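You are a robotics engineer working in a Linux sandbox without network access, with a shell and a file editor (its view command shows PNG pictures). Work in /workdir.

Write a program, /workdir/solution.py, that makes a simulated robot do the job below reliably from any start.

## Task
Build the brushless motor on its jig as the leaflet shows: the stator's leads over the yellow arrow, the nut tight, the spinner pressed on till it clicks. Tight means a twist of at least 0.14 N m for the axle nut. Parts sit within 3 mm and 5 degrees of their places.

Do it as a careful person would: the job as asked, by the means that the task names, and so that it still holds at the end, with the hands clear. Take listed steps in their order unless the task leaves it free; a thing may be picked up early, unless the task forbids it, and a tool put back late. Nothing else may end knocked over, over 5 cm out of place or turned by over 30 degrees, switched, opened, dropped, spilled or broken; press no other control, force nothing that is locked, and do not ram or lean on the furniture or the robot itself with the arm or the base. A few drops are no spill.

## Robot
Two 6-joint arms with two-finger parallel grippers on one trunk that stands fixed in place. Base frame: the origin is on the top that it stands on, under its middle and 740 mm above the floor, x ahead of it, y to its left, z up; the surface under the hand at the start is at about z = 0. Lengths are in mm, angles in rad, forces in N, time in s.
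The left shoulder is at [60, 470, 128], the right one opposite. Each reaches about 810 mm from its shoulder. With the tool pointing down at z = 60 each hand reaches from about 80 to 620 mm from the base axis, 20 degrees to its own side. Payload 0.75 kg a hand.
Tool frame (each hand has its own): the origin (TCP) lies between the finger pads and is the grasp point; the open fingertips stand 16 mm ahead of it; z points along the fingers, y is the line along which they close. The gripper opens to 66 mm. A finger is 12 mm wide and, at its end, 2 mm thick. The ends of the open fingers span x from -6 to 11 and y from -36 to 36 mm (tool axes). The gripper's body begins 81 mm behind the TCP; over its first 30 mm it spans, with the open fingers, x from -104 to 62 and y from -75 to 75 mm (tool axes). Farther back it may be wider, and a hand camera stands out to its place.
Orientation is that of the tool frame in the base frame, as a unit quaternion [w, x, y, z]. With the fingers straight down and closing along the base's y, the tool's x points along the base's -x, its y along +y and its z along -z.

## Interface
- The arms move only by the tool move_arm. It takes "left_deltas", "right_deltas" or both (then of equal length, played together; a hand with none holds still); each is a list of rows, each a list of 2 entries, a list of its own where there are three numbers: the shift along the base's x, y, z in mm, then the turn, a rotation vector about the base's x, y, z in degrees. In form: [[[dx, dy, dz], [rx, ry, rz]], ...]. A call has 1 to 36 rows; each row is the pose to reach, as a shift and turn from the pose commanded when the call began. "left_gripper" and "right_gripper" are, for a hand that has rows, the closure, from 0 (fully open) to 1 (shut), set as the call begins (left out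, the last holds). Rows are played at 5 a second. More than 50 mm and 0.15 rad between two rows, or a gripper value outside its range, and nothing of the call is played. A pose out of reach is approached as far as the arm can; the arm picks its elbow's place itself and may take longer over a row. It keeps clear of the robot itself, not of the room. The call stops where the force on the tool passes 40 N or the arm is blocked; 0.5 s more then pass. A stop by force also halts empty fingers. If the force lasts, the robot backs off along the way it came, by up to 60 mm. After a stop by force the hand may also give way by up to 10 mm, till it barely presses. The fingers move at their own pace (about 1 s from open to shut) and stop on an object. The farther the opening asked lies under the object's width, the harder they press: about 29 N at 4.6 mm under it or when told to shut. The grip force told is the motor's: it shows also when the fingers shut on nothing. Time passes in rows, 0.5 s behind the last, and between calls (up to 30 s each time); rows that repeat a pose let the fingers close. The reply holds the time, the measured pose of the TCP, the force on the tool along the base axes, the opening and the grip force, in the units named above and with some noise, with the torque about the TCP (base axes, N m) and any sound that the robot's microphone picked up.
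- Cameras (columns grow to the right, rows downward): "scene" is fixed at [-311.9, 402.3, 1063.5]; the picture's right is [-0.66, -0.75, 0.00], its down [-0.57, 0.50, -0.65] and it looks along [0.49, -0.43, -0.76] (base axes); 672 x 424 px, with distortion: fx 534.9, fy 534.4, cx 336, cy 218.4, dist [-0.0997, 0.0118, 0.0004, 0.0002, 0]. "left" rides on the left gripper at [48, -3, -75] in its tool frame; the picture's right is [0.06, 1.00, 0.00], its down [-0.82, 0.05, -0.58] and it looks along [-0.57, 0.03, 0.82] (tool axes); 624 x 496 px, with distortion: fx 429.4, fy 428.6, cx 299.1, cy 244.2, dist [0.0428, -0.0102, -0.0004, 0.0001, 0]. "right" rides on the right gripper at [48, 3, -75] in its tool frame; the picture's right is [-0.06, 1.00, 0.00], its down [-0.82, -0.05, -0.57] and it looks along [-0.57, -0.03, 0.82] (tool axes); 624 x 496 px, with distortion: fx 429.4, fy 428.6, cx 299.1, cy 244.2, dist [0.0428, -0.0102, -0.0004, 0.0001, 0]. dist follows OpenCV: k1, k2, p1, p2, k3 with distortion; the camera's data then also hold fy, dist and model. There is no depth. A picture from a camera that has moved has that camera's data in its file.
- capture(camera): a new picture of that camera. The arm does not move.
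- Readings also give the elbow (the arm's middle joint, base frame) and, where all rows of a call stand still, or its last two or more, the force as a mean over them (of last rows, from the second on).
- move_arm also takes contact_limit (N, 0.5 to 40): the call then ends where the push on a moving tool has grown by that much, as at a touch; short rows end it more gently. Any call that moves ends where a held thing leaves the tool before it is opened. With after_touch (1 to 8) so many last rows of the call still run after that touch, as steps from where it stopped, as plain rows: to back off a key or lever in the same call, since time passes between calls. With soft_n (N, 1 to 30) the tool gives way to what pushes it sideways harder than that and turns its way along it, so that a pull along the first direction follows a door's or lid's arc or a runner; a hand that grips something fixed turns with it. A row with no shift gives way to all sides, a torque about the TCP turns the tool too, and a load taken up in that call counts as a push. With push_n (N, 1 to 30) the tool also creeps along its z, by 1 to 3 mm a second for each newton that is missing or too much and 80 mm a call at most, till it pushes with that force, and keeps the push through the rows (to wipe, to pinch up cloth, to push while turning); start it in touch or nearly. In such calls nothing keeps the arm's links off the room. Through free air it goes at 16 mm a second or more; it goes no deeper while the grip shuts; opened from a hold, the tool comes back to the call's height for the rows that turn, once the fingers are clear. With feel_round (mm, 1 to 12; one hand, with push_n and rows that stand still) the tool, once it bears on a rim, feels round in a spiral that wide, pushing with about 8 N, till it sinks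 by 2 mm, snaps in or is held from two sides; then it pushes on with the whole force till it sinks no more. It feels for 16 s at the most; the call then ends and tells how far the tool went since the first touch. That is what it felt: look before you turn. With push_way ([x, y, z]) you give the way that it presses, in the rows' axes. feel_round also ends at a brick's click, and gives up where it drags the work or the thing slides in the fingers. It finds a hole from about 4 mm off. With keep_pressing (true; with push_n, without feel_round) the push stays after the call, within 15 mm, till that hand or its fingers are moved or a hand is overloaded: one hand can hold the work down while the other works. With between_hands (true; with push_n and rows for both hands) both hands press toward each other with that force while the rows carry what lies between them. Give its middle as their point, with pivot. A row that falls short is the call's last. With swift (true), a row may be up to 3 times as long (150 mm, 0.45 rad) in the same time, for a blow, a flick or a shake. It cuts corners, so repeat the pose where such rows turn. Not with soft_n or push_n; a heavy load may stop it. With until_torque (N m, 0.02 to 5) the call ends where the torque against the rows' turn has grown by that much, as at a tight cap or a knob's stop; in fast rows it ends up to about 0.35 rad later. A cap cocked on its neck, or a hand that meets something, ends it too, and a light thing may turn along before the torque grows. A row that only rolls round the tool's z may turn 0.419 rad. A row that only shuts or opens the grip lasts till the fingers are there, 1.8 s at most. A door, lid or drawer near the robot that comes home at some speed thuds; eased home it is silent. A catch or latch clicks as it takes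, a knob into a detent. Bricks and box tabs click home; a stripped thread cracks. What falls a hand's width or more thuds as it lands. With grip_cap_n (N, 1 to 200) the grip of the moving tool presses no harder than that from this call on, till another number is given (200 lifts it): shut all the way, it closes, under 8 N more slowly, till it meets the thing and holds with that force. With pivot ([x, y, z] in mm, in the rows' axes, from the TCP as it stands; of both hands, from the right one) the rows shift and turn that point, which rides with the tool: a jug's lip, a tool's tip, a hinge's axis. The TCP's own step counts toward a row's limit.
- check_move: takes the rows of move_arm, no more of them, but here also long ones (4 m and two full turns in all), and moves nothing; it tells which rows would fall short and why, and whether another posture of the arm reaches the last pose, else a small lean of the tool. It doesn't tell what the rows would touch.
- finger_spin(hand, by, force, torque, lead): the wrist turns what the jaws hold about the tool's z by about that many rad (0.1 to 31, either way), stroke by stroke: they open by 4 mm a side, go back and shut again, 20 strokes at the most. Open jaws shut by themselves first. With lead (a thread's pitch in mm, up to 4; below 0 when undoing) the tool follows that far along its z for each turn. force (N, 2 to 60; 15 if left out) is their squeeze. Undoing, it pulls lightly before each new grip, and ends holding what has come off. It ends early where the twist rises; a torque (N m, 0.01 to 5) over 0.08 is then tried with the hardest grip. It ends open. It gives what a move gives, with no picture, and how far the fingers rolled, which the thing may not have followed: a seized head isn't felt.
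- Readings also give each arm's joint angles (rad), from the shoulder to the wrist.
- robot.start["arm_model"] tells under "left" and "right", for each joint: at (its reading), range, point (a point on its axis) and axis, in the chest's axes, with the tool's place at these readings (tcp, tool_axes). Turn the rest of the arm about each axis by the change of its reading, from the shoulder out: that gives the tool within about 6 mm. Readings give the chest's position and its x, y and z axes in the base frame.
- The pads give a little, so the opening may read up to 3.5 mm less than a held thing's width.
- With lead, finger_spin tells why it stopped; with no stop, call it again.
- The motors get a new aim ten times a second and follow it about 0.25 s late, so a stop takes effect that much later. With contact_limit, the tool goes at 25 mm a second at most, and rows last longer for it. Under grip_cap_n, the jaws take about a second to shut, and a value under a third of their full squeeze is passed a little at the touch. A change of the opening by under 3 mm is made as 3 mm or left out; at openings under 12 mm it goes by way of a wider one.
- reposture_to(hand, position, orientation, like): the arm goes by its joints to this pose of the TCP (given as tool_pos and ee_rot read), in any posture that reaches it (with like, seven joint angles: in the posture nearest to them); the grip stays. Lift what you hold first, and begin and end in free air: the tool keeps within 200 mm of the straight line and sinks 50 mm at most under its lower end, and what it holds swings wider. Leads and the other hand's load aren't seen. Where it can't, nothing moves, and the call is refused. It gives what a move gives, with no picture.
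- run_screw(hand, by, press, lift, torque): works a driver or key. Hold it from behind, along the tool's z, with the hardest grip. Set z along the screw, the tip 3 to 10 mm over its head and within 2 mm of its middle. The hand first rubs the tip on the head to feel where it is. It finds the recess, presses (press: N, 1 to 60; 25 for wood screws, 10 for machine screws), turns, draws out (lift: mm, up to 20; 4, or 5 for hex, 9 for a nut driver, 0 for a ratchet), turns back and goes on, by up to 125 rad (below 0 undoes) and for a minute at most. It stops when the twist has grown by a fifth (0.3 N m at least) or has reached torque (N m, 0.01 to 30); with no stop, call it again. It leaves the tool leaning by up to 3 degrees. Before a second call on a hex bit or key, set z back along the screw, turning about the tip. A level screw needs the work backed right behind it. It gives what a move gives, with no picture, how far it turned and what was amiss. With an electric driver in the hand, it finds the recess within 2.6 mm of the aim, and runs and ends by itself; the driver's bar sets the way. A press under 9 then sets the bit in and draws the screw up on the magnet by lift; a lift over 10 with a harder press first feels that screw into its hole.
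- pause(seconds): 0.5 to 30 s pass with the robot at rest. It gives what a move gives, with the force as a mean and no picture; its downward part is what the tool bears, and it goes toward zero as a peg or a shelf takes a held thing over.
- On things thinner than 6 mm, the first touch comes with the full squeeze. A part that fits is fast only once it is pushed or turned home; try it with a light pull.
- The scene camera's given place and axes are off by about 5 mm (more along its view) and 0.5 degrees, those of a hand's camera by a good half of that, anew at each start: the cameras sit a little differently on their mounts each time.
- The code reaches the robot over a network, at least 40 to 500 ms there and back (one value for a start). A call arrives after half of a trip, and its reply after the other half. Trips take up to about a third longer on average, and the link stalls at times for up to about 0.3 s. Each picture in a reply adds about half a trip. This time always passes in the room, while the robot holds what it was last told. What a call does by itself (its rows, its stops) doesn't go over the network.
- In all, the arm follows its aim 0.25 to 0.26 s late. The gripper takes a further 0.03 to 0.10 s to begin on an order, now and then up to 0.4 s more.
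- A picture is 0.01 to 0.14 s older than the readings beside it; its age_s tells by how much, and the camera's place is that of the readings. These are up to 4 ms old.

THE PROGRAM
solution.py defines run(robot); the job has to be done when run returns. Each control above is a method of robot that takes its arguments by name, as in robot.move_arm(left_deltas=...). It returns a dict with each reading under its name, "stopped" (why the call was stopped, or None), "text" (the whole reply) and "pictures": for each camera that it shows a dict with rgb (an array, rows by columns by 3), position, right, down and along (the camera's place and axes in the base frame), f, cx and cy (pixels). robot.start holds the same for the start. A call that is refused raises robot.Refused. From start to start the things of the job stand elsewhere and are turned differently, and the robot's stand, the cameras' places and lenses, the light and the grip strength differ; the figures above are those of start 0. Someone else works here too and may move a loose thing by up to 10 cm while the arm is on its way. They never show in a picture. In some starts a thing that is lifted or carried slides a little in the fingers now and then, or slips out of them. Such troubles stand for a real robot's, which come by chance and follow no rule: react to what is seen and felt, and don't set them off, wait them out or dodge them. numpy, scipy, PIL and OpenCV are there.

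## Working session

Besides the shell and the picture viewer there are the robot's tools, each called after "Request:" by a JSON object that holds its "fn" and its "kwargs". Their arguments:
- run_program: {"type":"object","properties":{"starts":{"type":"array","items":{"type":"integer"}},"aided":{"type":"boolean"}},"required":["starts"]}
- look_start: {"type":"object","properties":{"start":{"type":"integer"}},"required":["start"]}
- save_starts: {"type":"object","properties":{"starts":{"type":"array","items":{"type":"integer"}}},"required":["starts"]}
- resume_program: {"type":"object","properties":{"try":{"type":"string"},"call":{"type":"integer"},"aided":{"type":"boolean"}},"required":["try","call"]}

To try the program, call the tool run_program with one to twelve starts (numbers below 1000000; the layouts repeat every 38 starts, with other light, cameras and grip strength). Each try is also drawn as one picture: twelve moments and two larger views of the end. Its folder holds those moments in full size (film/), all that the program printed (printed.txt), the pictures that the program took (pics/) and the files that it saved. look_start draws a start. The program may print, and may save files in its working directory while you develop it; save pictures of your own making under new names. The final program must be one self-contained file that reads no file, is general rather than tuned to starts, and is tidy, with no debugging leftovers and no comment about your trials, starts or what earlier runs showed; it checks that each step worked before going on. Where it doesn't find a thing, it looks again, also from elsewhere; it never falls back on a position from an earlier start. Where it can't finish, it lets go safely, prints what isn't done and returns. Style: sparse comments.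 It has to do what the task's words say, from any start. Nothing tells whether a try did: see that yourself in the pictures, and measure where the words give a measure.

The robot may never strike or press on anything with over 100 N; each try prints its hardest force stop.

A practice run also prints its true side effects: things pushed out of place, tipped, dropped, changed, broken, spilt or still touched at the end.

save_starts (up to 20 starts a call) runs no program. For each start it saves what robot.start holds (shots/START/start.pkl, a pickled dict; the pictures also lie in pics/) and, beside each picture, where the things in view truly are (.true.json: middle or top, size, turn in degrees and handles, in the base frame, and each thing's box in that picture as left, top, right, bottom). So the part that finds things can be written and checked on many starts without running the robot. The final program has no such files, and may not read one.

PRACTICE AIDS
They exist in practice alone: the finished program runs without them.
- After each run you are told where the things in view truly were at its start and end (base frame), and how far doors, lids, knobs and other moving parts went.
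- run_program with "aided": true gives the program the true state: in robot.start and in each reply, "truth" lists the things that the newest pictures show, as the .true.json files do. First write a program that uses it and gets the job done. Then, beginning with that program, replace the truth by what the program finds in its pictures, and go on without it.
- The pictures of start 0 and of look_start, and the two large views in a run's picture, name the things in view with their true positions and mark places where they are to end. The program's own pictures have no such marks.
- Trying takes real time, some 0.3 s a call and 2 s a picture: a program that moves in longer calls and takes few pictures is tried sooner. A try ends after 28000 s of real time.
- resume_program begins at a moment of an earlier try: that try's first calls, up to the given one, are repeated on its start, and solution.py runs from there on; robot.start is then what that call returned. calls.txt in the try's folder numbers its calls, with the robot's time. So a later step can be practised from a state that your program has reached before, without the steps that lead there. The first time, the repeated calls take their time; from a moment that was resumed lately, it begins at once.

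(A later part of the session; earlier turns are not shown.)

```bash
cd /workdir && cat src/65_moves.py src/70_bench.py
```

```text
# ---------------------------------------------------------------- planning moves

HOVER = 36.0
TIPPING = np.radians([-41, 49])  # The leans between which a hand can tip a part over near the table.


def cheapest(options):
    return sorted((option for option in options if option[0] < np.inf), key=lambda option: option[0])


def within_reach(hand, T):
    """Joints for a pose, or for one a little nearer to or farther from the shoulder."""
    outward = unit((T[:3, 3] - hand.chain.shoulder) * [1, 1, 0])
    for change in (0, -15, 15, -35, 35, -70, 70, -120):
        q = hand.joints(shift(outward * change) @ T)
        if q is not None:
            return q
    return None


def twist(hand, tools):
    """How far the wrist has to roll for these tool poses."""
    outward = unit((tools[..., :3, 3] - hand.chain.shoulder) * [1, 1, 0])
    return np.arccos(np.clip((tools[..., :3, 1] * np.cross(Z, outward)).sum(-1), -1, 1))


def strain(hand, tools):
    worst = 0
    for T in tools:
        if worst < np.inf:
            worst = max(worst, hand.chain.strain(hand.joints(T)))
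    return worst


def route(hand, room, goal, onward=()):
    """A clear path of joint poses to a goal, as low as it can be; None if there is none."""
    balls = gripper_balls(round(hand.width))
    if hand.part:
        balls = np.concatenate([balls, load_balls(hand.part, hand.held)])
    now, end, beyond = hand.tool(), hand.joints(goal), [hand.joints(T) for T in onward]
    if any(q is None for q in [end, *beyond]):
        return None
    middle = pose(facing(0), [290, 0.5 * hand.chain.shoulder[1], 230])
    ways = [(height, []) for height in (0, 85, 118, 150, 200, 260)] + [(170, [middle])]
    ways = ways[int(norm(goal[:2, 3] - now[:2, 3]) > 70):]
    for clearance, (height, detour) in itertools.product((12, 4), ways):
        raised = [[shift(Z * (height - T[2, 3])) @ T] if T[2, 3] < height - 5 else [] for T in (now, goal)]
        stops = [hand.q, *(within_reach(hand, T) for T in raised[0] + detour + raised[1]), end]
        if any(q is None for q in stops):
            continue
        legs = list(zip(stops, stops[1:]))
        poses = np.array([now] + [hand.tool(q) for a, b in legs for q in hand.between(a, b, 10)])
        gaps = room.gaps(poses, balls)
        needed = [gaps[k] - 1 + 0.25 * norm(poses[:, :3, 3] - poses[k, :3, 3])[:, None] for k in (0, -1)]
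        if (gaps >= np.minimum(clearance, np.minimum(*needed))).all():
            path = [q for a, b in legs for q in [a] + hand.between(a, b)][1:]
            if all(map(hand.chain.tucked_in, path[2:])) and hand.allowed(path + beyond):
                return path
    return None


def viewpoint(hand, target, turn, lean, distance):
    """The tool pose from which the camera sees a target just beyond the fingertips."""
    R = facing(azimuth(target - hand.chain.shoulder) + turn, lean)
    return pose(R, target - R @ (hand.seat[:3, 3] + distance * np.array([-0.45, 0, 0.893])))


def pinching(point, yaw, lean):
    return pose(facing(yaw, lean), point) @ shift(-PADS)


def pinch_point(part, T):
    """Where a part is held to be turned over: in its widest place, with the fingertips off the ground."""
    P = apply(T, Z * part.bulk[0][2] / 2)
    return P + Z * max(0, 8.5 - P[2] + (T - part.resting(T[:3, :3]))[2, 3])


def turning_grasps(part, T):
    if is_lying(T):
        yaws = azimuth(T[:3, 2]) + np.array([0, np.pi])
    else:
        yaws = [yaw for yaw in np.radians(np.arange(0, 360, 15))
                if part is not STATOR or abs(heading(yaw) @ T[:3, 0]) > 0.65]
    choices = list(itertools.product(yaws, np.linspace(-0.75, 0.75, 7)))
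    return (np.array([inv(T) @ pinching(pinch_point(part, T), yaw, lean) for yaw, lean in choices]),
            np.array([4 * lean ** 2 for _, lean in choices]))


def grasps(part, T):
    """Tool poses in the frame of a part at T that come from above, with a cost for each."""
    up = T[2, :3]
    if abs(up[2]) > 0.87:
        yaws, reach = np.radians(np.arange(5, 360, 10)), 3
    else:
        yaws = azimuth(up) + np.radians([0, 12, -12, 24, -24, 180, 168, 192, 156, 204])
        reach = 0.35 * part.radius
    found = []
    for yaw in yaws:
        for lean in np.radians(np.arange(-180, 180, 7.5)):
            R = facing(yaw, lean)
            if up @ R[:, 2] > -0.6 or up[2] > 0.87 and abs(lean) > 0.8:
                continue
            height = min(part.tips + 3 + 4 * abs(np.sin(lean)), part.height - 3 * (abs(lean) > 0.8))
            if up[2] < -0.87:
                height = min(height, part.height / 2)
            pad = np.array([0 if part is NUT and lean == 0 else PAD, 0, 16 - reach])
            cost = 4 * np.arccos(min(1, -up @ R[:, 2])) ** 2 + 12 * (up @ R[:, 1]) ** 2
            found.append((pose(R, Z * height - R @ pad), cost + (part is STATOR and abs(R[0, 1]) > 0.8)))
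    if abs(up[2]) < 0.3:
        for roll, side in itertools.product((0, 0.2, -0.2), (-1, 1)):
            down = -heading(azimuth(up) + roll)
            R = np.column_stack([np.cross(Z * side, down), Z * side, down])
            found.append((pose(R, part.middle - R @ [PAD, 0, 18.5 - part.radius]), 3 + 10 * roll ** 2))
    return np.array([G for G, _ in found]), np.array([cost for _, cost in found])


class OnAxle:
    """The poses in which a part can end on the axle."""

    def __init__(self, jig, part):
        poses = spun(jig @ shift(Z * part.seat))
        self.poses = poses[[len(poses) // 2]] if part is STATOR else poses
        self.rise = max(AXLE_TOP, NUT.seat + NUT.height * (part is SPINNER)) + 14 - part.seat
        self.steepest = 0.1 if part is NUT else 1.45 if part is SPINNER else 1.0

    def ends(self, held):
        return self.poses


class SetAside:
    """Poses in which a part can rest on free spots, standing or else lying."""
    rise, steepest = 30, 1.0

    def __init__(self, part, spots, lying):
        self.part, self.spots, self.lying = part, spots, lying

    def ends(self, held):
        if not self.lying:
            return np.concatenate([spun(spot, 8) for spot in self.spots])
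        back = -inv(held)[:3, 2]
        up, lean = unit(back * [1, 1, 0]), np.arcsin(back[2])
        pitch = np.clip(lean - np.clip(lean, -0.75, 0.75), -0.7, 0.3)
        return self.spots @ self.part.resting(rot(-Y * pitch) @ np.array([Z, np.cross(up, Z), up]))


class TurnOver:
    """Poses in which a tumbled part can be set down as it lies, with room for the right hand to tip it over."""
    rise, steepest = 30, 1.0

    def __init__(self, hand, room, part, T):
        rest = part.lying if is_lying(T) else np.pi * (tilt(T) > 2)
        self.part, self.up = part, unit(T[2, :3] * [1, 1, 0]) * np.sin(rest) + Z * np.cos(rest)
        leans = (0, *TIPPING) if hand.side == "right" else (0,)
        sweep = np.array([pinching(Z * up, 0, lean) for up in (10, 50) for lean in leans])
        balls = gripper_balls(min(66, round(2 * part.radius + 10)))
        costs = [(room.crowding(S @ sweep, balls, ["table", part], 15).sum(), S)
                 for spot in free_spots(hand, room, part, 16) for S in spun(spot, 12)]
        reached = (S for _, S in cheapest(costs) if strain(hand, S @ sweep) < 1)
        self.spots = np.array(list(itertools.islice(reached, 12)))

    def ends(self, held):
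        ahead = unit(np.cross(held[1, :3], self.up))
        return self.spots @ self.part.resting(np.array([ahead, np.cross(self.up, ahead), self.up]))


def best_places(hand, room, part, held, goal, count):
    """Those of a goal's poses that the hand can take a part down to, as (cost, pose), best first."""
    places, found = goal.ends(held), []
    places = places[slant(places @ inv(held)) < goal.steepest]
    if not len(places):
        return []
    tools = places @ inv(held)
    balls = gripper_balls(round(part.breadth(inv(held)) + 6))
    costs = room.crowding(shift(Z * 2.5) @ tools, balls, [part])
    if np.isinf(costs).all():
        costs = room.crowding(shift(Z * 9) @ tools, balls, [part]) + LAST_RESORT
    costs += 0.5 * twist(hand, tools) ** 2 + 4 * slant(tools) ** 2
    for k in np.argsort(costs)[:min(40, np.isfinite(costs).sum())]:
        if sum(cost <= costs[k] for cost, _ in found) >= count:
            break
        found.append((costs[k] + strain(hand, [shift(Z * up) @ tools[k] for up in (-3, goal.rise)]), places[k]))
    return cheapest(found)[:count]


def best_grasps(hand, room, part, T, goal, tried=()):
    """Grasps that are clear and in reach at both ends, as (cost, grasp, opening), best first."""
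    choices, base_costs = (turning_grasps if isinstance(goal, TurnOver) else grasps)(part, T)
    for tool in tried:
        if norm(tool[:3, 3] - T[:3, 3]) < 50:
            base_costs += 2.0 * (abs((T @ choices)[:, :3, 1] @ tool[:3, 1]) > 0.93)
    useful = [slant(goal.ends(inv(G))[:1] @ G)[0] < goal.steepest - 0.05 for G in choices]
    breadths, options, found = np.array([part.breadth(G) for G in choices]), [], []
    for breadth, (spare, extra) in itertools.product(set(breadths[useful]), ((15, 0), (9, 1.5))):
        opening, group = min(66, round(breadth + spare)), useful & (breadths == breadth)
        tools = T @ choices[group]
        costs = base_costs[group] + extra + 0.15 * twist(hand, tools) ** 2
        for back in (0, 15, HOVER):
            costs += room.crowding(tools @ shift(-Z * back), gripper_balls(opening), [part]) / 2
        options += [(cost, G, opening) for cost, G in zip(costs, choices[group])]
    for cost, G, opening in cheapest(options):
        cost += strain(hand, [T @ G, T @ G @ shift(-Z * HOVER), shift(Z * 30) @ T @ G])
        if cost < LAST_RESORT:
            places = best_places(hand, room, part, inv(G), goal, 1)
            found += [(cost + more, G, opening) for more, _ in places if more < LAST_RESORT]
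        if len(found) == 12:
            break
    return cheapest(found)


def free_spots(hand, room, part, count):
    """Clear places on the table or a board that a hand can reach, and the right one take a part from."""
    width = {STATOR: 40, SPINNER: 32}.get(part, part.radius + 4)
    points = lattice((140, -540, 0), (500, 140, 0), 12)
    points[:, 2] = room.ground(points, width + 6)
    points = points[np.isfinite(points[:, 2])]
    spots = np.array([shift(P) for P in points])
    ring = np.concatenate([arc(r, z, 10, ANY)[:, 0] for r in (width, width / 2, 1) for z in (6, 22)])
    gaps = room.gaps(spots, np.c_[ring, np.zeros(len(ring))], ["table", "boards", part]).min(1)
    far = np.maximum(norm(points[:, :2] - hand.chain.shoulder[:2]), norm(points[:, :2] - RIGHT_SHOULDER))
    headroom = room.gaps(spots, np.array([[0, 0, 130, 0]]), ["table", part]).min(1)
    costs = (np.maximum(1 - gaps / 45, 0) * 3 + np.maximum(1 - headroom / 115, 0) * 4
             + (np.maximum(abs(far - 400) - 90, 0) / 80) ** 2)
    chosen = []
    for k in np.argsort(np.where(gaps > 8, costs, np.inf))[:(gaps > 8).sum()]:
        if all(norm(points[k] - spot[:3, 3]) > 45 for spot in chosen):
            chosen.append(spots[k])
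        if len(chosen) == count:
            break
    return chosen


def asides(hand, room, part):
    """The ways to set a part aside: standing, and the spinner also lying so that the right hand can get at it."""
    standing = free_spots(hand, room, part, 5)
    if not standing:
        return []
    goals = [SetAside(part, np.array(standing), False)]
    if part is SPINNER:
        spots = np.concatenate([spun(spot, 12) for spot in standing])
        tools = spots @ pose(facing(np.pi, 0.75), Z * (part.radius + 12))
        near = norm((tools @ [0, 0, -200, 1])[:, :2] - RIGHT_SHOULDER)
        clear = room.gaps(tools, gripper_balls(round(part.waist + 15)), ["table", part]).min(1) > 4
        goals.append(SetAside(part, spots[clear & (near > 230) & (near < 520)], True))
    return [goal for goal in goals if len(goal.spots)]


# ---------------------------------------------------------------- looking round

PARKING = {"left": pose(facing(0), [330, 450, 260]), "right": pose(facing(0), [330, -450, 260])}
TURNS = (0, 0.7, -0.7, 1.5, -1.5, 2.3, -2.3)
SURVEY = {"right": [(x, y, 10) for k, x in enumerate((130, 270, 410, 540))
                    for y in (-520, -345, -170, 5, 180)[::-1 if k % 2 else 1]],
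          "left": [(x, y, 10) for x in (150, 330, 510) for y in (60, 220, 380)]}
TILES = lattice((0, -720, 0), (700, 460, 0), 66)


class Bench:
    """The two hands and what is known of the things round them."""

    def __init__(self, robot):
        self.robot = robot
        self.right, self.left = Hand(robot, "right"), Hand(robot, "left")
        self.room = Room()
        self.room.set_walls(610, -610)  # The hands keep inside these till the walls have been seen.
        self.jig, self.stack = None, []
        self.loose = {}
        self.last_seen = {part: np.array([300.0, -150, 0]) for part in PARTS}
        self.mistaken = {part: [] for part in PARTS}
        self.tried = []  # The grasps tried on the part in work.
        self.dropped = set()

    def set_jig(self, T):
        self.jig = pose(rot(Z * azimuth(T[:3, 0])), T[:3, 3] * [1, 1, 0])
        self.room.set_jig(self.jig, self.stack)

    def set_part(self, part, T):
        self.loose[part], self.room.solids[part], self.last_seen[part] = T, part_solids(part, T), T[:3, 3]

    def unset_part(self, part):
        self.loose.pop(part, None)
        self.room.solids.pop(part, None)

    def travel(self, hand, goal, onward=()):
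        """Goes to a pose by a clear way; tells whether there was one."""
        path = route(hand, self.room, goal, onward)
        done = path is not None and hand.follow(path)
        say("travel", hand.side, goal[:3, 3], path and len(path), done, hand.tool()[:3, 3] - goal[:3, 3], hand.reply["stopped"]) #dev
        return done

    def park(self, hand):
        hand.grip(66)
        if not any(self.travel(hand, shift(P) @ PARKING[hand.side]) for P in ((0, 0, 0), (-40, 0, 30), (0, 0, 60))):
            raise Trouble(f"the {hand.side} arm cannot get out of the way")

    def ready(self, hand):
        """Clears the way for a hand."""
        other = self.left if hand is self.right else self.right
        if norm(other.tool()[:3, 3] - PARKING[other.side][:3, 3]) > 90:
            self.park(other)
        if not hand.sights:
            self.calibrate(hand)

    def view(self, hand, target, wishes):
        """A picture of a target from the first of some (turn, lean, distance) that can be reached."""
        for wish in wishes:
            T = viewpoint(hand, target, *wish)
            sight = np.linspace(apply(T, hand.seat[:3, 3]), target, 12)[:-3]
            if (hand.joints(T) is not None and self.room.gaps(T, gripper_balls(66)).min() > 15
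                    and self.room.gaps(np.eye(4), np.c_[sight, np.zeros(9)], ["axle"]).min() > 5
                    and self.travel(hand, T)):
                return hand.look()
        return None

    def calibrate(self, hand):
        """Learns an arm's flaws by looking at the jig from several sides."""
        if hand is self.right:
            views = [[(turn, lean, distance)] for turn, lean, distance in [
                (0, 0, 320), (0, -0.3, 215), (1.2, 0.1, 210), (2.3, -0.1, 210), (0, 0.1, 205),
                (-1.2, 0.1, 210), (-2.3, -0.1, 210), (-0.6, -0.2, 270), (0.5, 0.45, 230)]]
        else:
            views = [[(turn, lean + more, distance + 150 * more) for more in np.arange(0, 0.65, 0.1)]
                     for turn, lean, distance in [(0, 0.1, 340), (0.35, 0.3, 290), (-0.35, 0.3, 290),
                                                  (0, 0.5, 260), (0, 0.2, 250)]]
        pictures = []
        for wishes in views:
            picture = self.view(hand, apply(self.jig, Z * 35), wishes)
            if picture is None:
                continue
            pictures.append(picture)
            if len(pictures) == 1:
                hand.find_fingers(pictures)
                picture.pose = hand.camera(picture.q)
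            guess = self.jig
            if len(hand.sights) < 3:
                guess = spot_jig(picture, self.jig[:3, 3], 60, azimuth(self.jig[:3, 0]) + np.arange(-2, 3) * 0.07)[0]
            fit = Fit([picture], jig_shape(self.stack), guess, [30, 30, 30, 0.1, 0.1, 0.1], (10, 7, 5, 3, 2, 2))
            say("cal", hand.side, fit.hits, fit.quality, offset(self.jig, fit.pose) * DEG) #dev
            if fit.quality > 0.55 and fit.hits > 40:
                if not self.right.sights:
                    self.set_jig(self.jig @ inv(fit.pose) @ by_arrow(picture, fit.pose))
                    fit = Fit([picture], jig_shape(), by_arrow(picture, fit.pose), fit.slack, (3, 2))
                hand.learn(picture, self.jig, fit)
        if len(hand.sights) < 2 or not hand.find_fingers(pictures):
            raise Trouble(f"the {hand.side} arm could not take its bearings from the jig")
        hand.learn()
        say("flaws", hand.flaws[:12] * 1000, hand.flaws[12:15], hand.flaws[15:18] * 1000, hand.flaws[18:], offset(hand.mount, hand.seat) * DEG, hand.bias) #dev

    def sight_jig(self, picture, part=None, T=None):
        """The jig's pose as this picture has it, leaving out what a part at T covers."""
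        view, shape = picture.without(T, part.radius + 1, 0, part.height) if part else picture, jig_shape(self.stack)
        fit = Fit([view], shape, self.jig, [1.5, 1.5, 1, 0.004, 0.004, 0.01], (7, 5, 3, 2, 2))
        if fit.quality < 0.65:
            starts = [best_shift(view, shape, self.jig @ pose(rot(Z * yaw)), 25)[1] for yaw in np.arange(-3, 4) * 0.05]
            fit = best_fit([fit] + [Fit([view], shape, S, fit.slack, (5, 3, 2, 2)) for S in starts])
        say("jig", fit.hits, fit.quality, offset(self.jig, fit.pose) * DEG) #dev
        if fit.quality < 0.5 or fit.hits < 20:
            return self.jig
        self.set_jig(fit.pose)
        return fit.pose

    def survey(self, hand, targets):
        wishes = [(turn, lean, 340) for turn in (0, 0.8, -0.8, 1.7, -1.7) for lean in (-0.15, 0.05, 0.25, 0.45)]
        pictures = [picture for P in targets if (picture := self.view(hand, np.array(P, float), wishes))]
        for picture in pictures:
            self.room.cover(picture, ["robot", "leaflet", "axle", *self.loose])
        return pictures

    def look_round(self):
        """Finds the jig, the things that stand about and the parts."""
        for hand in (self.left, self.right):
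            self.park(hand)
        for away in (0, 0, 90):
            if away:
                self.travel(self.right, shift([-away, 0, away]) @ PARKING["right"])
            scene = Picture(self.robot.capture(camera="scene")["pictures"]["scene"])
            if (jig := find_jig(scene)) is not None:
                break
        else:
            raise Trouble("the jig is not to be seen")
        self.set_jig(jig)
        self.room.set_leaflet(find_leaflet(scene, self.jig))
        self.ready(self.right)
        mark("survey") #dev
        pictures = self.survey(self.right, SURVEY["right"])
        mark("survey") #dev
        plan = wood_plan(pictures)
        self.room.set_walls(table_reach(plan[305:], PLAN[305:, 0, 0]), table_reach(plan[:, 95::-1].T, PLAN[0, 95::-1, 1]))
        boards = find_boards(pictures, plan)
        for T in boards:
            self.room.add_board(T)
        for part in (STATOR, BELL, LOWER_BEARING, UPPER_BEARING, COLLAR, SPACER, NUT, SPINNER):
            self.pick_out(part, pictures, TILES, 0.58)
        boards.sort(key=lambda T: norm(T[:3, 3] - self.last_seen[SPACER]) - norm(T[:3, 3] - self.last_seen[COLLAR]))
        for T, pegs in zip(boards, (STATOR_PEGS, ROTOR_PEGS)):
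            self.room.add_pegs(T, pegs)

    def pick_out(self, part, pictures, tiles, least):
        score, T = find_part(pictures, self.room, part, tiles, self.mistaken[part], part in self.dropped)
        if score > least:
            self.set_part(part, T)
            say("found", part.name, score, truth(part, T, True)) #dev
        for picture in pictures:
            picture.slope_maps.clear()
            self.room.cover(picture, [part])
        return score > least

    def search(self, part):
        """Looks for a part: round where it last was, then everywhere, then with the other hand."""
        if self.tried:
            self.dropped.add(part)
        near = self.last_seen[part] * [1, 1, 0]
        pictures = self.survey(self.right, near + [(-60, -60, 10), (-60, 60, 10), (60, 60, 10), (60, -60, 10)])
        if self.pick_out(part, pictures, TILES[norm(TILES - near) < 200], 0.62):
            return
        pictures += self.survey(self.right, SURVEY["right"])
        if self.pick_out(part, pictures, TILES, 0.58):
            return
        self.ready(self.left)
        pictures += self.survey(self.left, SURVEY["left"])
        self.ready(self.right)
        if not self.pick_out(part, pictures, TILES, 0.4):
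            raise Lost(f"the {part.name} is nowhere to be seen")

    def locate(self, part):
        """Has a close look at a loose part, searching for it if it is not where it was."""
        self.right.grip(66)
        for _ in range(4):
            if part not in self.loose:
                self.search(part)
            T = self.loose[part]
            for turns in (TURNS, TURNS[3:] + TURNS[1:3], TURNS[::-1]):
                wishes = [(turn, lean, distance) for distance in (190, 240, 300, 380)
                          for lean in (0, 0.25, 0.5) for turn in turns]
                picture = self.view(self.right, apply(T, part.middle), wishes)
                if picture is None:
                    return T
                fit = recognise(picture, part, T, 10, 3, 0.2)
                say("locate", part.name, fit.hits, fit.quality, offset(T, fit.pose) * DEG, "truth", truth(part, fit.pose)) #dev
                if fit.quality > 0.6:
                    if part in (NUT, COLLAR) and part in self.dropped and not is_lying(fit.pose):
                        fit.pose = which_way_up(picture, part, fit.pose)
                    self.set_part(part, self.room.grounded(part, fit.pose, picture.eye))
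                    return self.loose[part]
                if fit.quality < 0.4:
                    break
            self.unset_part(part)
            self.mistaken[part].append(T[:3, 3])
        raise Trouble(f"the {part.name} cannot be made out")
```

```bash
cd /workdir && cat src/75_handling.py src/80_job.py
```

```text
# ---------------------------------------------------------------- handling

class Handler(Bench):
    """Takes, carries and sets down parts."""

    def take(self, hand, part, options):
        """Grips a loose part by the first grasp that the arm can get to, and lifts it."""
        T = self.loose[part]
        for _, grasp, opening in options:
            hand.grip(opening)
            if self.travel(hand, T @ grasp @ shift(-Z * HOVER), [T @ grasp]):
                break
        else:
            self.tried += [T @ options[0][1], T @ options[-1][1]]
            raise Trouble(f"there is no way to the {part.name}")
        self.tried.append(T @ grasp)
        for span, back in ((12, 5), (4, 0)):
            fit = recognise(hand.look(), part, T, span, 2, 0.08)
            say("take", part.name, fit.hits, fit.quality, offset(T, fit.pose) * DEG, "truth", truth(part, fit.pose)) #dev
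            if fit.quality < 0.5:
                raise Trouble(f"the {part.name} is not where it was")
            T = fit.pose
            if back:
                hand.slide(T @ grasp @ shift(-Z * back))
        ok = hand.settle(T @ grasp, 0.9, 0.9, 0.025, (PAD, 0, 13))
        say("settled", ok, offset(T @ grasp, hand.tool()) * DEG, hand.force) #dev
        if norm(offset(T @ grasp, hand.tool())[:3]) > 3 or hand.is_pushed():
            raise Trouble(f"the fingers met something beside the {part.name}")
        hand.grip(0, grip_cap_n=200)
        say("gripped", hand.width, hand.reply[hand.side + "_grasp_force"], offset(T @ grasp, hand.tool()) * DEG, hand.force) #dev
        self.unset_part(part)
        hand.part, hand.held = part, inv(hand.tool()) @ T
        self.lift_clear(hand)
        self.check_hold(hand, hand.look())

    def lift_clear(self, hand):
        """Lifts the held part off what it lies on, and off the axle if it is round it."""
        foot = (hand.tool() @ hand.held - self.jig)[:3, 3]
        hand.slide(shift(Z * max(28, (AXLE_TOP + 12 - foot[2]) * (norm(foot[:2]) < 20))) @ hand.tool())

    def check_hold(self, hand, picture):
        """Sees how the part now sits between the fingers."""
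        part, tool = hand.part, hand.tool()
        T = tool @ hand.held
        kept = Fit([picture], part.shape, T, leeway(part, T, 0.25, 0.5, 0.02), (3, 2, 2))
        fit = recognise(picture, part, T, 6, 2.5, 0.08)
        if fit.quality < 0.6:
            fit = best_fit([fit, recognise(picture, part, T, 12, 5, 0.25)])
        if kept.quality > 0.5 and kept.score > fit.score - 0.07:
            fit = kept
        say("hold", part.name, hand.width, fit.hits, fit.quality, offset(hand.held, inv(tool) @ fit.pose) * DEG, "truth", truth(part, fit.pose)) #dev
        if fit.quality < 0.5:
            raise Trouble(f"the {part.name} has turned in the hand")
        hand.held = inv(tool) @ fit.pose

    def bring(self, hand, goal):
        """Carries the held part to above the best of a goal's poses, and gives that pose."""
        for _, place in best_places(hand, self.room, hand.part, hand.held, goal, 4):
            tool = place @ inv(hand.held)
            if self.travel(hand, shift(Z * goal.rise) @ tool, [tool]):
                return place
        raise Trouble(f"there is no way to take the {hand.part.name} down")

    def lower(self, hand, place, end, step=7):
        """Takes the held part straight down to a height over its place, or till it bears; gives its height."""
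        def height():
            return (hand.tool() @ hand.held - place)[2, 3]

        aim = height()
        while aim > end:
            aim = max(aim - (step if aim > 10 else min(step, 3.5)), end)
            free = hand.slide(shift(Z * aim) @ place @ inv(hand.held), 3)
            say("down", aim, free, offset(place, hand.tool() @ hand.held) * DEG, hand.force, hand.width, hand.reply["stopped"]) #dev
            if not free or hand.force[2] > 6.5 and height() > aim + 1.8:
                break
        return height()

    def release(self, hand):
        """Lets go of the held part and draws the fingers clear; gives the part's pose."""
        part, T = hand.part, hand.tool() @ hand.held
        hand.part = None
        hand.grip(min(66, part.breadth(inv(hand.held)) + 14))
        self.room.solids[part] = part_solids(part, T)
        hand.slide(shift(Z * (60 if part is SPINNER else 30)) @ hand.tool())
        return T

    def set_down(self, hand, place):
        room = self.room.gaps(place @ inv(hand.held), gripper_balls(round(hand.width)), [hand.part]).min()
        self.lower(hand, place, max(-4, 1 - room))

    def set_aside(self, hand, goal):
        part, place = hand.part, self.bring(hand, goal)
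        self.set_down(hand, place)
        while isinstance(goal, TurnOver) and hand is self.right and tilt(place) > 0.8:
            rising = place[:3, 2 if is_lying(place) else 0]  # On the way over, a stator's leads have to go up.
            way = 1 if np.cross(rising, Z) @ hand.tool()[:3, 1] < 0 else -1
            place = self.tip_over(hand, place, way * (np.pi / 2 if is_lying(place) else np.pi - part.lying))
        self.set_part(part, self.release(hand))

    def lean_over(self, hand, point, yaw, end):
        start = np.arcsin(hand.tool()[:3, 2] @ heading(yaw))
        for lean in np.linspace(start, end, int(abs(end - start) / 0.55) + 2):
            if not hand.slide(pinching(point, yaw, lean)):
                raise Trouble("there is no room to turn the hand")

    def tip_over(self, hand, place, angle):
        """Grips a part that has just been set down anew from one side and tips it over; gives its new pose."""
        part, hand.part = hand.part, None
        yaw, point, lean = azimuth(hand.tool()[:3, 1]) - np.pi / 2, pinch_point(part, place), TIPPING[int(angle < 0)]
        hand.grip(min(66, 2 * part.radius + 10))
        self.lean_over(hand, point + Z * 6, yaw, lean)
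        hand.settle(pinching(point, yaw, lean), 1.2, 1.2, 0.03, PADS)
        hand.grip(0, grip_cap_n=200)
        say("regrip", hand.width, hand.force) #dev
        hand.part, hand.held = part, inv(hand.tool()) @ place
        self.lean_over(hand, point + Z * (part.radius + 8), yaw, lean + angle)
        spot = shift((place - part.resting(place[:3, :3]))[:3, 3])
        place = spot @ part.resting(rot(heading(yaw - np.pi / 2) * angle) @ place[:3, :3])
        self.set_down(hand, place)
        return place

    def fetch(self, part):
        """Takes a part in the right hand, shifting it first if it lies badly."""
        for shifts in range(6):
            T = self.locate(part)
            options = [] if is_tumbled(part, T) else best_grasps(
                self.right, self.room, part, T, OnAxle(self.jig, part), self.tried)
            say("grasps", [(round(float(c), 1), round(float(np.degrees(slant(T @ g)))), o) for c, g, o in options]) #dev
            cost = options[0][0] - (5 if part is SPINNER else 0) if options else np.inf
            if options and (shifts or cost < 4.5) or not self.shift_part(part, cost - 2):
                if not options:
                    raise Trouble(f"neither hand can take the {part.name} where it lies")
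                return self.take(self.right, part, options)
        raise Trouble(f"the {part.name} cannot be taken")

    def shift_part(self, part, limit):
        """Moves a part to where the right hand can take it well, if that costs less than a limit."""
        T, plans = self.loose[part], []
        for hand, extra in ((self.right, 0), (self.left, 6 if is_tumbled(part, T) else 1.5)):
            goals = [TurnOver(hand, self.room, part, T)] if is_tumbled(part, T) else asides(hand, self.room, part)
            for goal in (goal for goal in goals if len(goal.spots)):
                options = best_grasps(hand, self.room, part, T, goal, self.tried)
                say("shift", hand.side, type(goal).__name__, len(goal.spots), [(round(float(c), 1), round(float(np.degrees(slant(T @ g)))), o) for c, g, o in options]) #dev
                if options and options[0][0] + extra < limit:
                    plans.append((-options[0][0] - extra, hand, goal, options))
        if plans:
            _, hand, goal, options = highest(plans)
            self.ready(hand)
            self.take(hand, part, options)
            self.set_aside(hand, goal)
            self.ready(self.right)
        return bool(plans)

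    def free_hands(self):
        """Sets down what a hand still holds and backs it away."""
        for hand in (self.left, self.right):
            if part := hand.part:
                self.lift_clear(hand)
                for goal in asides(hand, self.room, part):
                    if hand.part:
                        with contextlib.suppress(Trouble):
                            self.set_aside(hand, goal)
                if hand.part:
                    self.put_back(hand)
            elif hand.tool()[2, 3] < 150:
                hand.grip(min(66, hand.width + 12))
                hand.slide(hand.tool() @ shift(-Z * HOVER))

    def recover(self, part):
        if part not in self.loose:
            self.last_seen[part] = min((hand.tool()[:3, 3] for hand in (self.left, self.right)), key=lambda P: P[2])
        self.free_hands()
        self.ready(self.right)

    def put_back(self, hand):
        """Returns the held part to where it was taken from, or else lowers it straight down."""
        part, place = hand.part, self.tried[-1] @ hand.held
        if not self.travel(hand, shift(Z * 30) @ self.tried[-1]):
            place = hand.tool() @ hand.held
            place[2, 3] = 0
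        self.lower(hand, place, -3)
        self.set_part(part, self.release(hand))


# ---------------------------------------------------------------- the job

NUT_START, NUT_PITCH, ROLL_END = 85.0, 1.25, 2.68
NUT_TORQUE = 0.21  # More than the 0.14 N m asked for, as the reading is noisy.


class Builder(Handler):
    def inspect(self, part):
        """How far a part on the axle is off its seat; None if it is not on the axle."""
        hand, seat = self.right, OnAxle(np.eye(4), part).poses[0]
        hand.grip(66)
        pictures = []
        for first, lean in ((0.5, 0.1), (0, 0.5), (-1.2, 0.3)):
            picture = self.view(hand, apply(self.jig @ seat, part.middle), [(first + turn, lean, 175) for turn in TURNS])
            if picture:
                picture.pose = inv(self.sight_jig(picture, part, self.jig @ seat)) @ picture.pose
                pictures.append(picture)
            if len(pictures) > 1:
                fit = on_axle(pictures, part, seat)
                say("inspect", part.name, fit.hits, fit.quality, offset(seat, fit.pose) * DEG, "truth", truth(part, self.jig @ fit.pose)) #dev
                if fit.quality > 0.55:
                    self.set_part(part, self.jig @ fit.pose)
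                    return offset(seat, fit.pose)
        return None

    def line_up(self, on_jig, height):
        """Brings the held part to a height over its place on the jig; gives the place as last seen."""
        hand = self.right
        for _ in range(5):
            picture = hand.look()
            self.check_hold(hand, picture)
            place = self.sight_jig(picture, hand.part, hand.tool() @ hand.held) @ on_jig
            over = shift(Z * height) @ place
            miss = offset(over, hand.tool() @ hand.held)
            say("miss", miss * DEG) #dev
            if norm(miss[:2]) < 0.9 and abs(miss[2]) < 2 and norm(miss[3:5]) < 0.03 and abs(miss[5]) < 0.035:
                break
            if norm(miss[:3]) > 5 or norm(miss[3:]) > 0.06:
                hand.slide(over @ inv(hand.held), 4)
            hand.settle(over @ inv(hand.held), 0.6, 1.3, 0.015, hand.held[:3, 3])
        if norm(offset(over, hand.tool() @ hand.held)[:2]) > 3:
            raise Trouble(f"the {hand.part.name} cannot be lined up with the axle")
        return place

    def thread_on(self, part):
        """Lowers the held part over the axle till it rests."""
        hand, goal = self.right, OnAxle(self.jig, part)
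        rest = NUT_START - NUT.seat if part is NUT else 0
        on_jig = inv(self.jig) @ self.bring(hand, goal) @ shift(Z * rest)
        place = self.line_up(on_jig, goal.rise - rest - 7)
        gate = BOSS_TOP + 3.5 - STATOR.seat
        gap = self.lower(hand, place, gate + 1 if part is STATOR else -1)
        for _ in range(5):
            if gap < 3 and (part is not NUT or norm((hand.tool() @ hand.held - place)[:2, 3]) < 1.7):
                return
            if part in (LOWER_BEARING, SPACER, UPPER_BEARING) and part.seat + gap < AXLE_TOP - 12:
                return  # It slides the rest of the way by itself.
            place = self.line_up(on_jig, gate if part is STATOR and gap < gate + 4 else gap + 6)
            gap = self.lower(hand, place, -1, 3)
        if gap >= 3:
            raise Trouble(f"the {part.name} does not go down the axle")

    def grip_nut(self, foot, hard):
        """Winds the wrist back and grips the nut anew: lightly for a stroke, or hard and with the whole pads."""
        hand = self.right
        hand.grip(40)
        hand.roll(-ROLL_END)
        self.sight_jig(hand.look(), NUT, self.jig @ shift(Z * foot))
        tool = pose(facing(azimuth(-hand.tool()[:3, 0])), apply(self.jig, Z * (foot + NUT.tips + 16)))
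        tool = tool @ shift(-X * PAD * hard)
        if norm((tool - hand.tool())[:2, 3]) > 5:
            hand.slide(shift(Z * (hand.tool() - tool)[2, 3]) @ tool, 4)
        if norm((tool - hand.tool())[:3, 3]) > 6:
            hand.slide(tool, 4)
        hand.settle(tool, 0.9, 1.2, 0.02)
        hand.grip(0, grip_cap_n=200 if hard else 17)
        say("nut grip", hand.width, hand.reply["right_grasp_force"], offset(tool, hand.tool()) * DEG, hand.force) #dev
        if hand.width < NUT.waist - 6:
            raise Trouble("the nut has come off the axle")

    def leave_nut(self):
        self.right.grip(44)
        self.right.slide(shift(Z * 22) @ self.right.tool())

    def stroke(self, angle, step):
        """Turns the gripped nut on; gives how far, and whether it has met resistance."""
        hand, start = self.right, self.right.aim[5]
        free = hand.roll(min(start + angle, start + 35.9 * step, ROLL_END), step, until_torque=0.13)
        say("stroke", free, start, hand.q[5], hand.moment, hand.force, hand.width, offset(self.jig, hand.tool())[:3]) #dev
        return hand.q[5] - start, not free or hand.moment > 0.15 or hand.width < NUT.waist - 1.5

    def wrench(self, friction):
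        """Twists the gripped nut little by little; gives the most torque that it bore.

        The fingers slide over its ridges till they lie on two flats, where they hold best.
        """
        hand, twists, borne = self.right, [0], 0
        while borne < NUT_TORQUE and len(twists) < (60 if borne > 0.07 else 28) and hand.width > NUT.waist - 1.8:
            hand.play([hand.aim + [0, 0, 0, 0, 0, 0.012]] * 3)
            twists.append(hand.moment - friction)
            borne = max(borne, np.mean(twists[-2:]))
        say("wrench", friction, (np.array(twists) * 100).round().astype(int).tolist(), hand.width) #dev
        return borne

    def tighten(self, foot):
        """Runs the nut down, stroke by stroke, and makes it tight."""
        hand, frictions, twists, stiff = self.right, [0.03], [], foot < NUT.seat + 0.5
        self.room.solids[NUT] = part_solids(NUT, self.jig @ shift(Z * foot))
        yaw = azimuth(self.jig[:3, 3] - hand.chain.shoulder)
        if not hand.part and not self.travel(hand, pose(facing(yaw), apply(self.jig, Z * (foot + NUT.height + 24)))):
            raise Trouble("there is no way to the nut")
        while foot > NUT.seat - 3 and len(twists) < 4:
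            if stiff:
                self.grip_nut(max(foot, NUT.seat), True)
                twists.append(self.wrench(max(np.median(frictions), 0.02)))
                self.leave_nut()
                if twists[-1] > NUT_TORQUE or sum(twist > 0.17 for twist in twists) > 1:
                    return True
                stiff = twists[-1] > 0.08
                continue
            if hand.part:
                hand.part, angle = None, np.clip(2.5 / (norm(hand.held[:2, 3]) + 0.1), 1, 5)
            else:
                self.grip_nut(max(foot, NUT.seat), False)
                angle = 2 * ROLL_END
            angle, stiff = self.stroke(angle, 0.148 if foot > NUT.seat + 1.8 else 0.08)
            foot -= angle * NUT_PITCH / (2 * np.pi)
            say("foot", foot) #dev
            if not stiff:
                frictions.append(hand.moment)
            if stiff := stiff or foot < NUT.seat - 0.5:
                self.leave_nut()
        raise Trouble("the nut does not get tight")

    def press_home(self):
        """Presses on the spinner with the fingers astride its tip; tells whether it has clicked."""
        hand = self.right
        yaw = azimuth(self.jig[:3, 3] - hand.chain.shoulder)
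        tool = pose(facing(yaw), apply(self.jig, Z * (SPINNER.seat + 42))) @ shift([-PAD, 0, -16])
        hand.grip(24)
        if not self.travel(hand, shift(Z * 22) @ tool):
            raise Trouble("there is no way to the spinner")
        hand.settle(shift(Z * 5) @ tool, 0.6, 1.5, 0.02)
        for depth in range(-2, 16, 2):
            free = hand.slide(shift(-Z * depth) @ tool, 30)
            say("press", depth, free, offset(tool, hand.tool()) * DEG, hand.force, hand.width, hand.sounds) #dev
            if not free or hand.force[2] > (12 if "snap" in hand.sounds else 30):
                break
        hand.grip(45)
        hand.slide(shift(Z * 30) @ tool)
        return "snap" in hand.sounds

    def put_on(self, part):
        """Fetches a part and leaves it on the axle; tells whether it is fast there."""
        self.fetch(part)
        self.right.sounds = ""
        self.thread_on(part)
        if part is NUT:
            return self.tighten(NUT_START)
        self.release(self.right)
        return part is not SPINNER

    def mount(self, part):
        """Goes on with a part till it is seen to sit right, and is fast if it has to be."""
        fast, trouble, self.tried = part not in (NUT, SPINNER), None, []
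        for _ in range(12):
            try:
                if trouble:
                    self.recover(part)
                    trouble = None
                miss = self.inspect(part) if self.tried and part not in self.loose else None
                loose_nut = (NUT_START - NUT.seat) * (part is NUT and not fast)
                if (miss is None or norm(miss[:2]) > 2.5 or not -3 < miss[2] < 3.3 + loose_nut
                        or norm(miss[3:5]) > 0.07 or part is STATOR and abs(miss[5]) > 0.07):
                    fast = part not in (NUT, SPINNER)
                    fast = self.put_on(part)
                elif not fast:
                    del self.loose[part]
                    fast = self.tighten(NUT.seat + max(miss[2] - 1, 0)) if part is NUT else self.press_home()
                else:
                    self.unset_part(part)
                    self.stack += [(radius, part.seat + low, part.seat + high) for radius, low, high in part.bulk]
                    return self.set_jig(self.jig)
            except (Trouble, self.robot.Refused) as error:
                say("TROUBLE", error) #dev
                trouble = error
        raise Lost(trouble or f"the {part.name} does not stay in its place")


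def run(robot):
    builder, left_to_do = Builder(robot), list(PARTS)
    try:
        builder.look_round()
        while left_to_do:
            mark(left_to_do[0].name, builder) #dev
            builder.mount(left_to_do[0])
            left_to_do.pop(0)
    except (Lost, Trouble, robot.Refused) as trouble:
        print(f"Stopped: {trouble}. Not done: {', '.join(part.name for part in left_to_do)}.")
    for step in (builder.free_hands, lambda: builder.park(builder.left), lambda: builder.park(builder.right)):
        with contextlib.suppress(Trouble, robot.Refused):
            step()
```

```bash
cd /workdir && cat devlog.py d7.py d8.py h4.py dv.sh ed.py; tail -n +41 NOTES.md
```

```text
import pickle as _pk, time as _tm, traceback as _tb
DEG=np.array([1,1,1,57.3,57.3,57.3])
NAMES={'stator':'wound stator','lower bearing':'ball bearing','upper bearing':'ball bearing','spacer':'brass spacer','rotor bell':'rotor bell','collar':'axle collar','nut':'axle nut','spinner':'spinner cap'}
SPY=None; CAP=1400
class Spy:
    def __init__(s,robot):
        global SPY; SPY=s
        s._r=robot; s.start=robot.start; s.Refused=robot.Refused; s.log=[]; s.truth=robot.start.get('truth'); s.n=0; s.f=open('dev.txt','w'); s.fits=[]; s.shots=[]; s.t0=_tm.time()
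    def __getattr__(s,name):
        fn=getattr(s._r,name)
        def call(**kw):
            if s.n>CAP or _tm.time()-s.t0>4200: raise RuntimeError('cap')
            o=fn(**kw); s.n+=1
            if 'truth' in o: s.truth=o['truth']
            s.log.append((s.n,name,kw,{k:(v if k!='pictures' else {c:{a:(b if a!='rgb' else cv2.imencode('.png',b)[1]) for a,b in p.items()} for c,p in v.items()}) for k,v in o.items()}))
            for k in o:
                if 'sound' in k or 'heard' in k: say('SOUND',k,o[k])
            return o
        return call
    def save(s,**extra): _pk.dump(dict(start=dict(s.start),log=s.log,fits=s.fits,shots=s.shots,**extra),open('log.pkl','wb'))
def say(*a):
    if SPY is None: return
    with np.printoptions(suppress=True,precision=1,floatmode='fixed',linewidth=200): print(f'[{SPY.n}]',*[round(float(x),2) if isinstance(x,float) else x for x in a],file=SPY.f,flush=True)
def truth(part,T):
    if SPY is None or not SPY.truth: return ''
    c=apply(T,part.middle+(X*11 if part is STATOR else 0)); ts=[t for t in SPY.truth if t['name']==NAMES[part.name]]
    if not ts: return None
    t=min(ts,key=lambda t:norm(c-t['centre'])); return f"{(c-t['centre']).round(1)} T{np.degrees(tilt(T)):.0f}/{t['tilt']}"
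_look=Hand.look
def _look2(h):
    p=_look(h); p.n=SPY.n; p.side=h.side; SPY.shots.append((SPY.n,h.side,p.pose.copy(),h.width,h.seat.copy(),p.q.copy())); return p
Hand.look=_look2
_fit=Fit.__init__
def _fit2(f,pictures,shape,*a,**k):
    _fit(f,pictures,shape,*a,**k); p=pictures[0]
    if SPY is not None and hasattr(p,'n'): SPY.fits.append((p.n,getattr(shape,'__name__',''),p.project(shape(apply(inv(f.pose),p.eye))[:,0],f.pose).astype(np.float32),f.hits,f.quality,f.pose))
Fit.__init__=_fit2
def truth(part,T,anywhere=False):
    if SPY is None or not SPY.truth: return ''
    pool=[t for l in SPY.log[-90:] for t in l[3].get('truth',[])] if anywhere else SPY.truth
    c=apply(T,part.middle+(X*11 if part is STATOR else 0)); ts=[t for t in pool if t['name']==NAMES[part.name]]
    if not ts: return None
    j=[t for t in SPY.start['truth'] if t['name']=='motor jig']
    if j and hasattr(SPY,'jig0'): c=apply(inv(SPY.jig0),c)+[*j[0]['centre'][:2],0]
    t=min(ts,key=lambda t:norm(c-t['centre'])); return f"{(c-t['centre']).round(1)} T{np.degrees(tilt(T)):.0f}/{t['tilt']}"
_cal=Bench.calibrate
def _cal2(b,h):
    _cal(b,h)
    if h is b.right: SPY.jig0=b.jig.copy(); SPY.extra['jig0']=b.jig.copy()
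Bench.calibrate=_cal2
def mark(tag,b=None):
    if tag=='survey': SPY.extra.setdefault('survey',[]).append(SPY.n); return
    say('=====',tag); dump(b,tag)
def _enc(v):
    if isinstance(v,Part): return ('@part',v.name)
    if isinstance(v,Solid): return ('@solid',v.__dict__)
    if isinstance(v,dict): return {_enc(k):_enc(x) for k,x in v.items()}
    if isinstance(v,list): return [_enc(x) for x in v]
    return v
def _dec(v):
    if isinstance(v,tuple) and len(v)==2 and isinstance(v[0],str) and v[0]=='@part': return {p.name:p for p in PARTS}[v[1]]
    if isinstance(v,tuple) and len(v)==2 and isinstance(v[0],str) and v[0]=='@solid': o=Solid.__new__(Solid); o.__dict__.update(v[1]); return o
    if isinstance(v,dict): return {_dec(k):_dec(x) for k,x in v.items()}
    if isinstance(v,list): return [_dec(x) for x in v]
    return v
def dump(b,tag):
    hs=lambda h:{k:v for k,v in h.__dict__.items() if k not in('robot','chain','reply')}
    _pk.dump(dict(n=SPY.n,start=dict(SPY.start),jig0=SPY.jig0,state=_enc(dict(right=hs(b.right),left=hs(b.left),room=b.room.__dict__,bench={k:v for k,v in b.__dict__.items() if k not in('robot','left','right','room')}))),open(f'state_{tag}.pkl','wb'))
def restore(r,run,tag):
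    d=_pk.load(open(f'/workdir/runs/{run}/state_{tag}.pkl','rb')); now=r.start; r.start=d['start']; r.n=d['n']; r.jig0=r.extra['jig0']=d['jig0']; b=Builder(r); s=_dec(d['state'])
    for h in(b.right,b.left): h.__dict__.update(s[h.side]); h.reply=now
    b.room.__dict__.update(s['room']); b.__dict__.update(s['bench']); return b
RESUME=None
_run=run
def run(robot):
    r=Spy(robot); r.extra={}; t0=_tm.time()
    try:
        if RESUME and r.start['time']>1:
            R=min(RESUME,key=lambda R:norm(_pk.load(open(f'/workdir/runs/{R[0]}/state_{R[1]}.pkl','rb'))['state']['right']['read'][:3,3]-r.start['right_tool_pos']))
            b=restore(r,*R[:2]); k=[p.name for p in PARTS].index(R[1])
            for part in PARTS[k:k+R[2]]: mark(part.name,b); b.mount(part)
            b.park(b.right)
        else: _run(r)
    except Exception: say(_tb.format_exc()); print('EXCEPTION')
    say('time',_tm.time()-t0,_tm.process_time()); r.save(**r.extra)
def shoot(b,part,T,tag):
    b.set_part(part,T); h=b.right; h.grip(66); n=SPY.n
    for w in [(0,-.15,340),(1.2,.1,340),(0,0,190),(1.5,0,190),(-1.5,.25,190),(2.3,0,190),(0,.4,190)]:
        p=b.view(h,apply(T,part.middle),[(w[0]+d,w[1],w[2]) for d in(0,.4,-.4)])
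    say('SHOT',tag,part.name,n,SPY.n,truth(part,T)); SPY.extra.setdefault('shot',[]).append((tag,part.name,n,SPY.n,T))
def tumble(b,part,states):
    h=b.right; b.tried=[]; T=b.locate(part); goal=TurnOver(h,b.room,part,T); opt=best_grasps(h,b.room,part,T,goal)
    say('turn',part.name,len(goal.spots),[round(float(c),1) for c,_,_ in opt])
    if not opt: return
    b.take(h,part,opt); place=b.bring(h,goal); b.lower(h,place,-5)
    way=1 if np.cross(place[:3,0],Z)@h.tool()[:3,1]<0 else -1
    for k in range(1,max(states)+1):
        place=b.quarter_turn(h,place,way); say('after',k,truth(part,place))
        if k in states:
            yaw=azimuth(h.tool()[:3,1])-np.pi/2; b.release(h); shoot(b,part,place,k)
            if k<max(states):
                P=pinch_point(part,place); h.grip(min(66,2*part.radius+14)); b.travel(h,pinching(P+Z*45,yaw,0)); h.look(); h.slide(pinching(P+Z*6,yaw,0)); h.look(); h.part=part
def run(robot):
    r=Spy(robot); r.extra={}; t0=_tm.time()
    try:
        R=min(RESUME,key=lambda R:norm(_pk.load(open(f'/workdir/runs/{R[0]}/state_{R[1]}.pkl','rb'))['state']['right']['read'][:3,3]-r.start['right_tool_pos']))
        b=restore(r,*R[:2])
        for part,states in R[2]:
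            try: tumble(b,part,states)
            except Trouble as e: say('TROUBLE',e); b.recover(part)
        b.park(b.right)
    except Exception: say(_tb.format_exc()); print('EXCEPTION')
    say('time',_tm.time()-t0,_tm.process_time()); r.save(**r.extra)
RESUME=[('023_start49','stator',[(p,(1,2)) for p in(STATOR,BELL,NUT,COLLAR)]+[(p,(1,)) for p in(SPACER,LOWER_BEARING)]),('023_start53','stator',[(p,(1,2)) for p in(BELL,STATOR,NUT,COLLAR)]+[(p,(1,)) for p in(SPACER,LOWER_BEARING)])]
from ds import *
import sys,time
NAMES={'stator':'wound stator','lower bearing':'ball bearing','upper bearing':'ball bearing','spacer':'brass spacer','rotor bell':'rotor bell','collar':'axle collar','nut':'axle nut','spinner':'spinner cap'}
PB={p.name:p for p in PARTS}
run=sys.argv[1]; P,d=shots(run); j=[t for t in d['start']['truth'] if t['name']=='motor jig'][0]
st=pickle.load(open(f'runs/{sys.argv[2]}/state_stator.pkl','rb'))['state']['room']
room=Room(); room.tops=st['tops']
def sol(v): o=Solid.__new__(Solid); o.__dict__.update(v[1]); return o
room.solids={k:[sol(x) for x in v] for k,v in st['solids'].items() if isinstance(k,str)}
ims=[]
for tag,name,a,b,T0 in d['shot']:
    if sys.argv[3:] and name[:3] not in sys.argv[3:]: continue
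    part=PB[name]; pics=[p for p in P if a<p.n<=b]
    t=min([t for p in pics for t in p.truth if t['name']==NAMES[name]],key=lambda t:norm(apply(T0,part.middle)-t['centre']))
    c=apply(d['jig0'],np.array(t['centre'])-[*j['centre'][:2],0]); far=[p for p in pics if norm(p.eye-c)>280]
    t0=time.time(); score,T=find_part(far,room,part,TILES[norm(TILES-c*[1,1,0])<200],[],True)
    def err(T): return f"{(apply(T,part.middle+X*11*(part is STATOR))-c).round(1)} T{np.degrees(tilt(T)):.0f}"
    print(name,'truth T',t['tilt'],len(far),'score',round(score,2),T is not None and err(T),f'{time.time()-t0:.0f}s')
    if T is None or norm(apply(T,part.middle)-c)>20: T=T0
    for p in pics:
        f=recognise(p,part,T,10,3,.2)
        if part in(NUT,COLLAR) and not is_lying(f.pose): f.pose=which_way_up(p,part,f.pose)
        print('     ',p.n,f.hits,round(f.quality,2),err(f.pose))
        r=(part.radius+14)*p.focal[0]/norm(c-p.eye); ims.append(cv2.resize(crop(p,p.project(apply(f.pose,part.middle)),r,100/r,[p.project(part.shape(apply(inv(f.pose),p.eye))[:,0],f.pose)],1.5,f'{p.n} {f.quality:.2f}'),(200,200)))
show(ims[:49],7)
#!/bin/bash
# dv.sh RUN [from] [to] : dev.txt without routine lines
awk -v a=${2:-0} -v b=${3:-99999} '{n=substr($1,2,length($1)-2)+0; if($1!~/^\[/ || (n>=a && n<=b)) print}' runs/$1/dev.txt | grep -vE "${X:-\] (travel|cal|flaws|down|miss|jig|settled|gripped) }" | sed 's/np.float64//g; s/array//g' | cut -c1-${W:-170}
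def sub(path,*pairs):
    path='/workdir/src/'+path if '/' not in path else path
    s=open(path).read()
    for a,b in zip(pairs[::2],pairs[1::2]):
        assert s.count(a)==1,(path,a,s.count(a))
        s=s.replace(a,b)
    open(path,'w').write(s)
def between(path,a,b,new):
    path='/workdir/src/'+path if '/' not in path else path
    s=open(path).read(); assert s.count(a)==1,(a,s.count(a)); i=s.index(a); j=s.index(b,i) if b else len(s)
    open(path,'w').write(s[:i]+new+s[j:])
```

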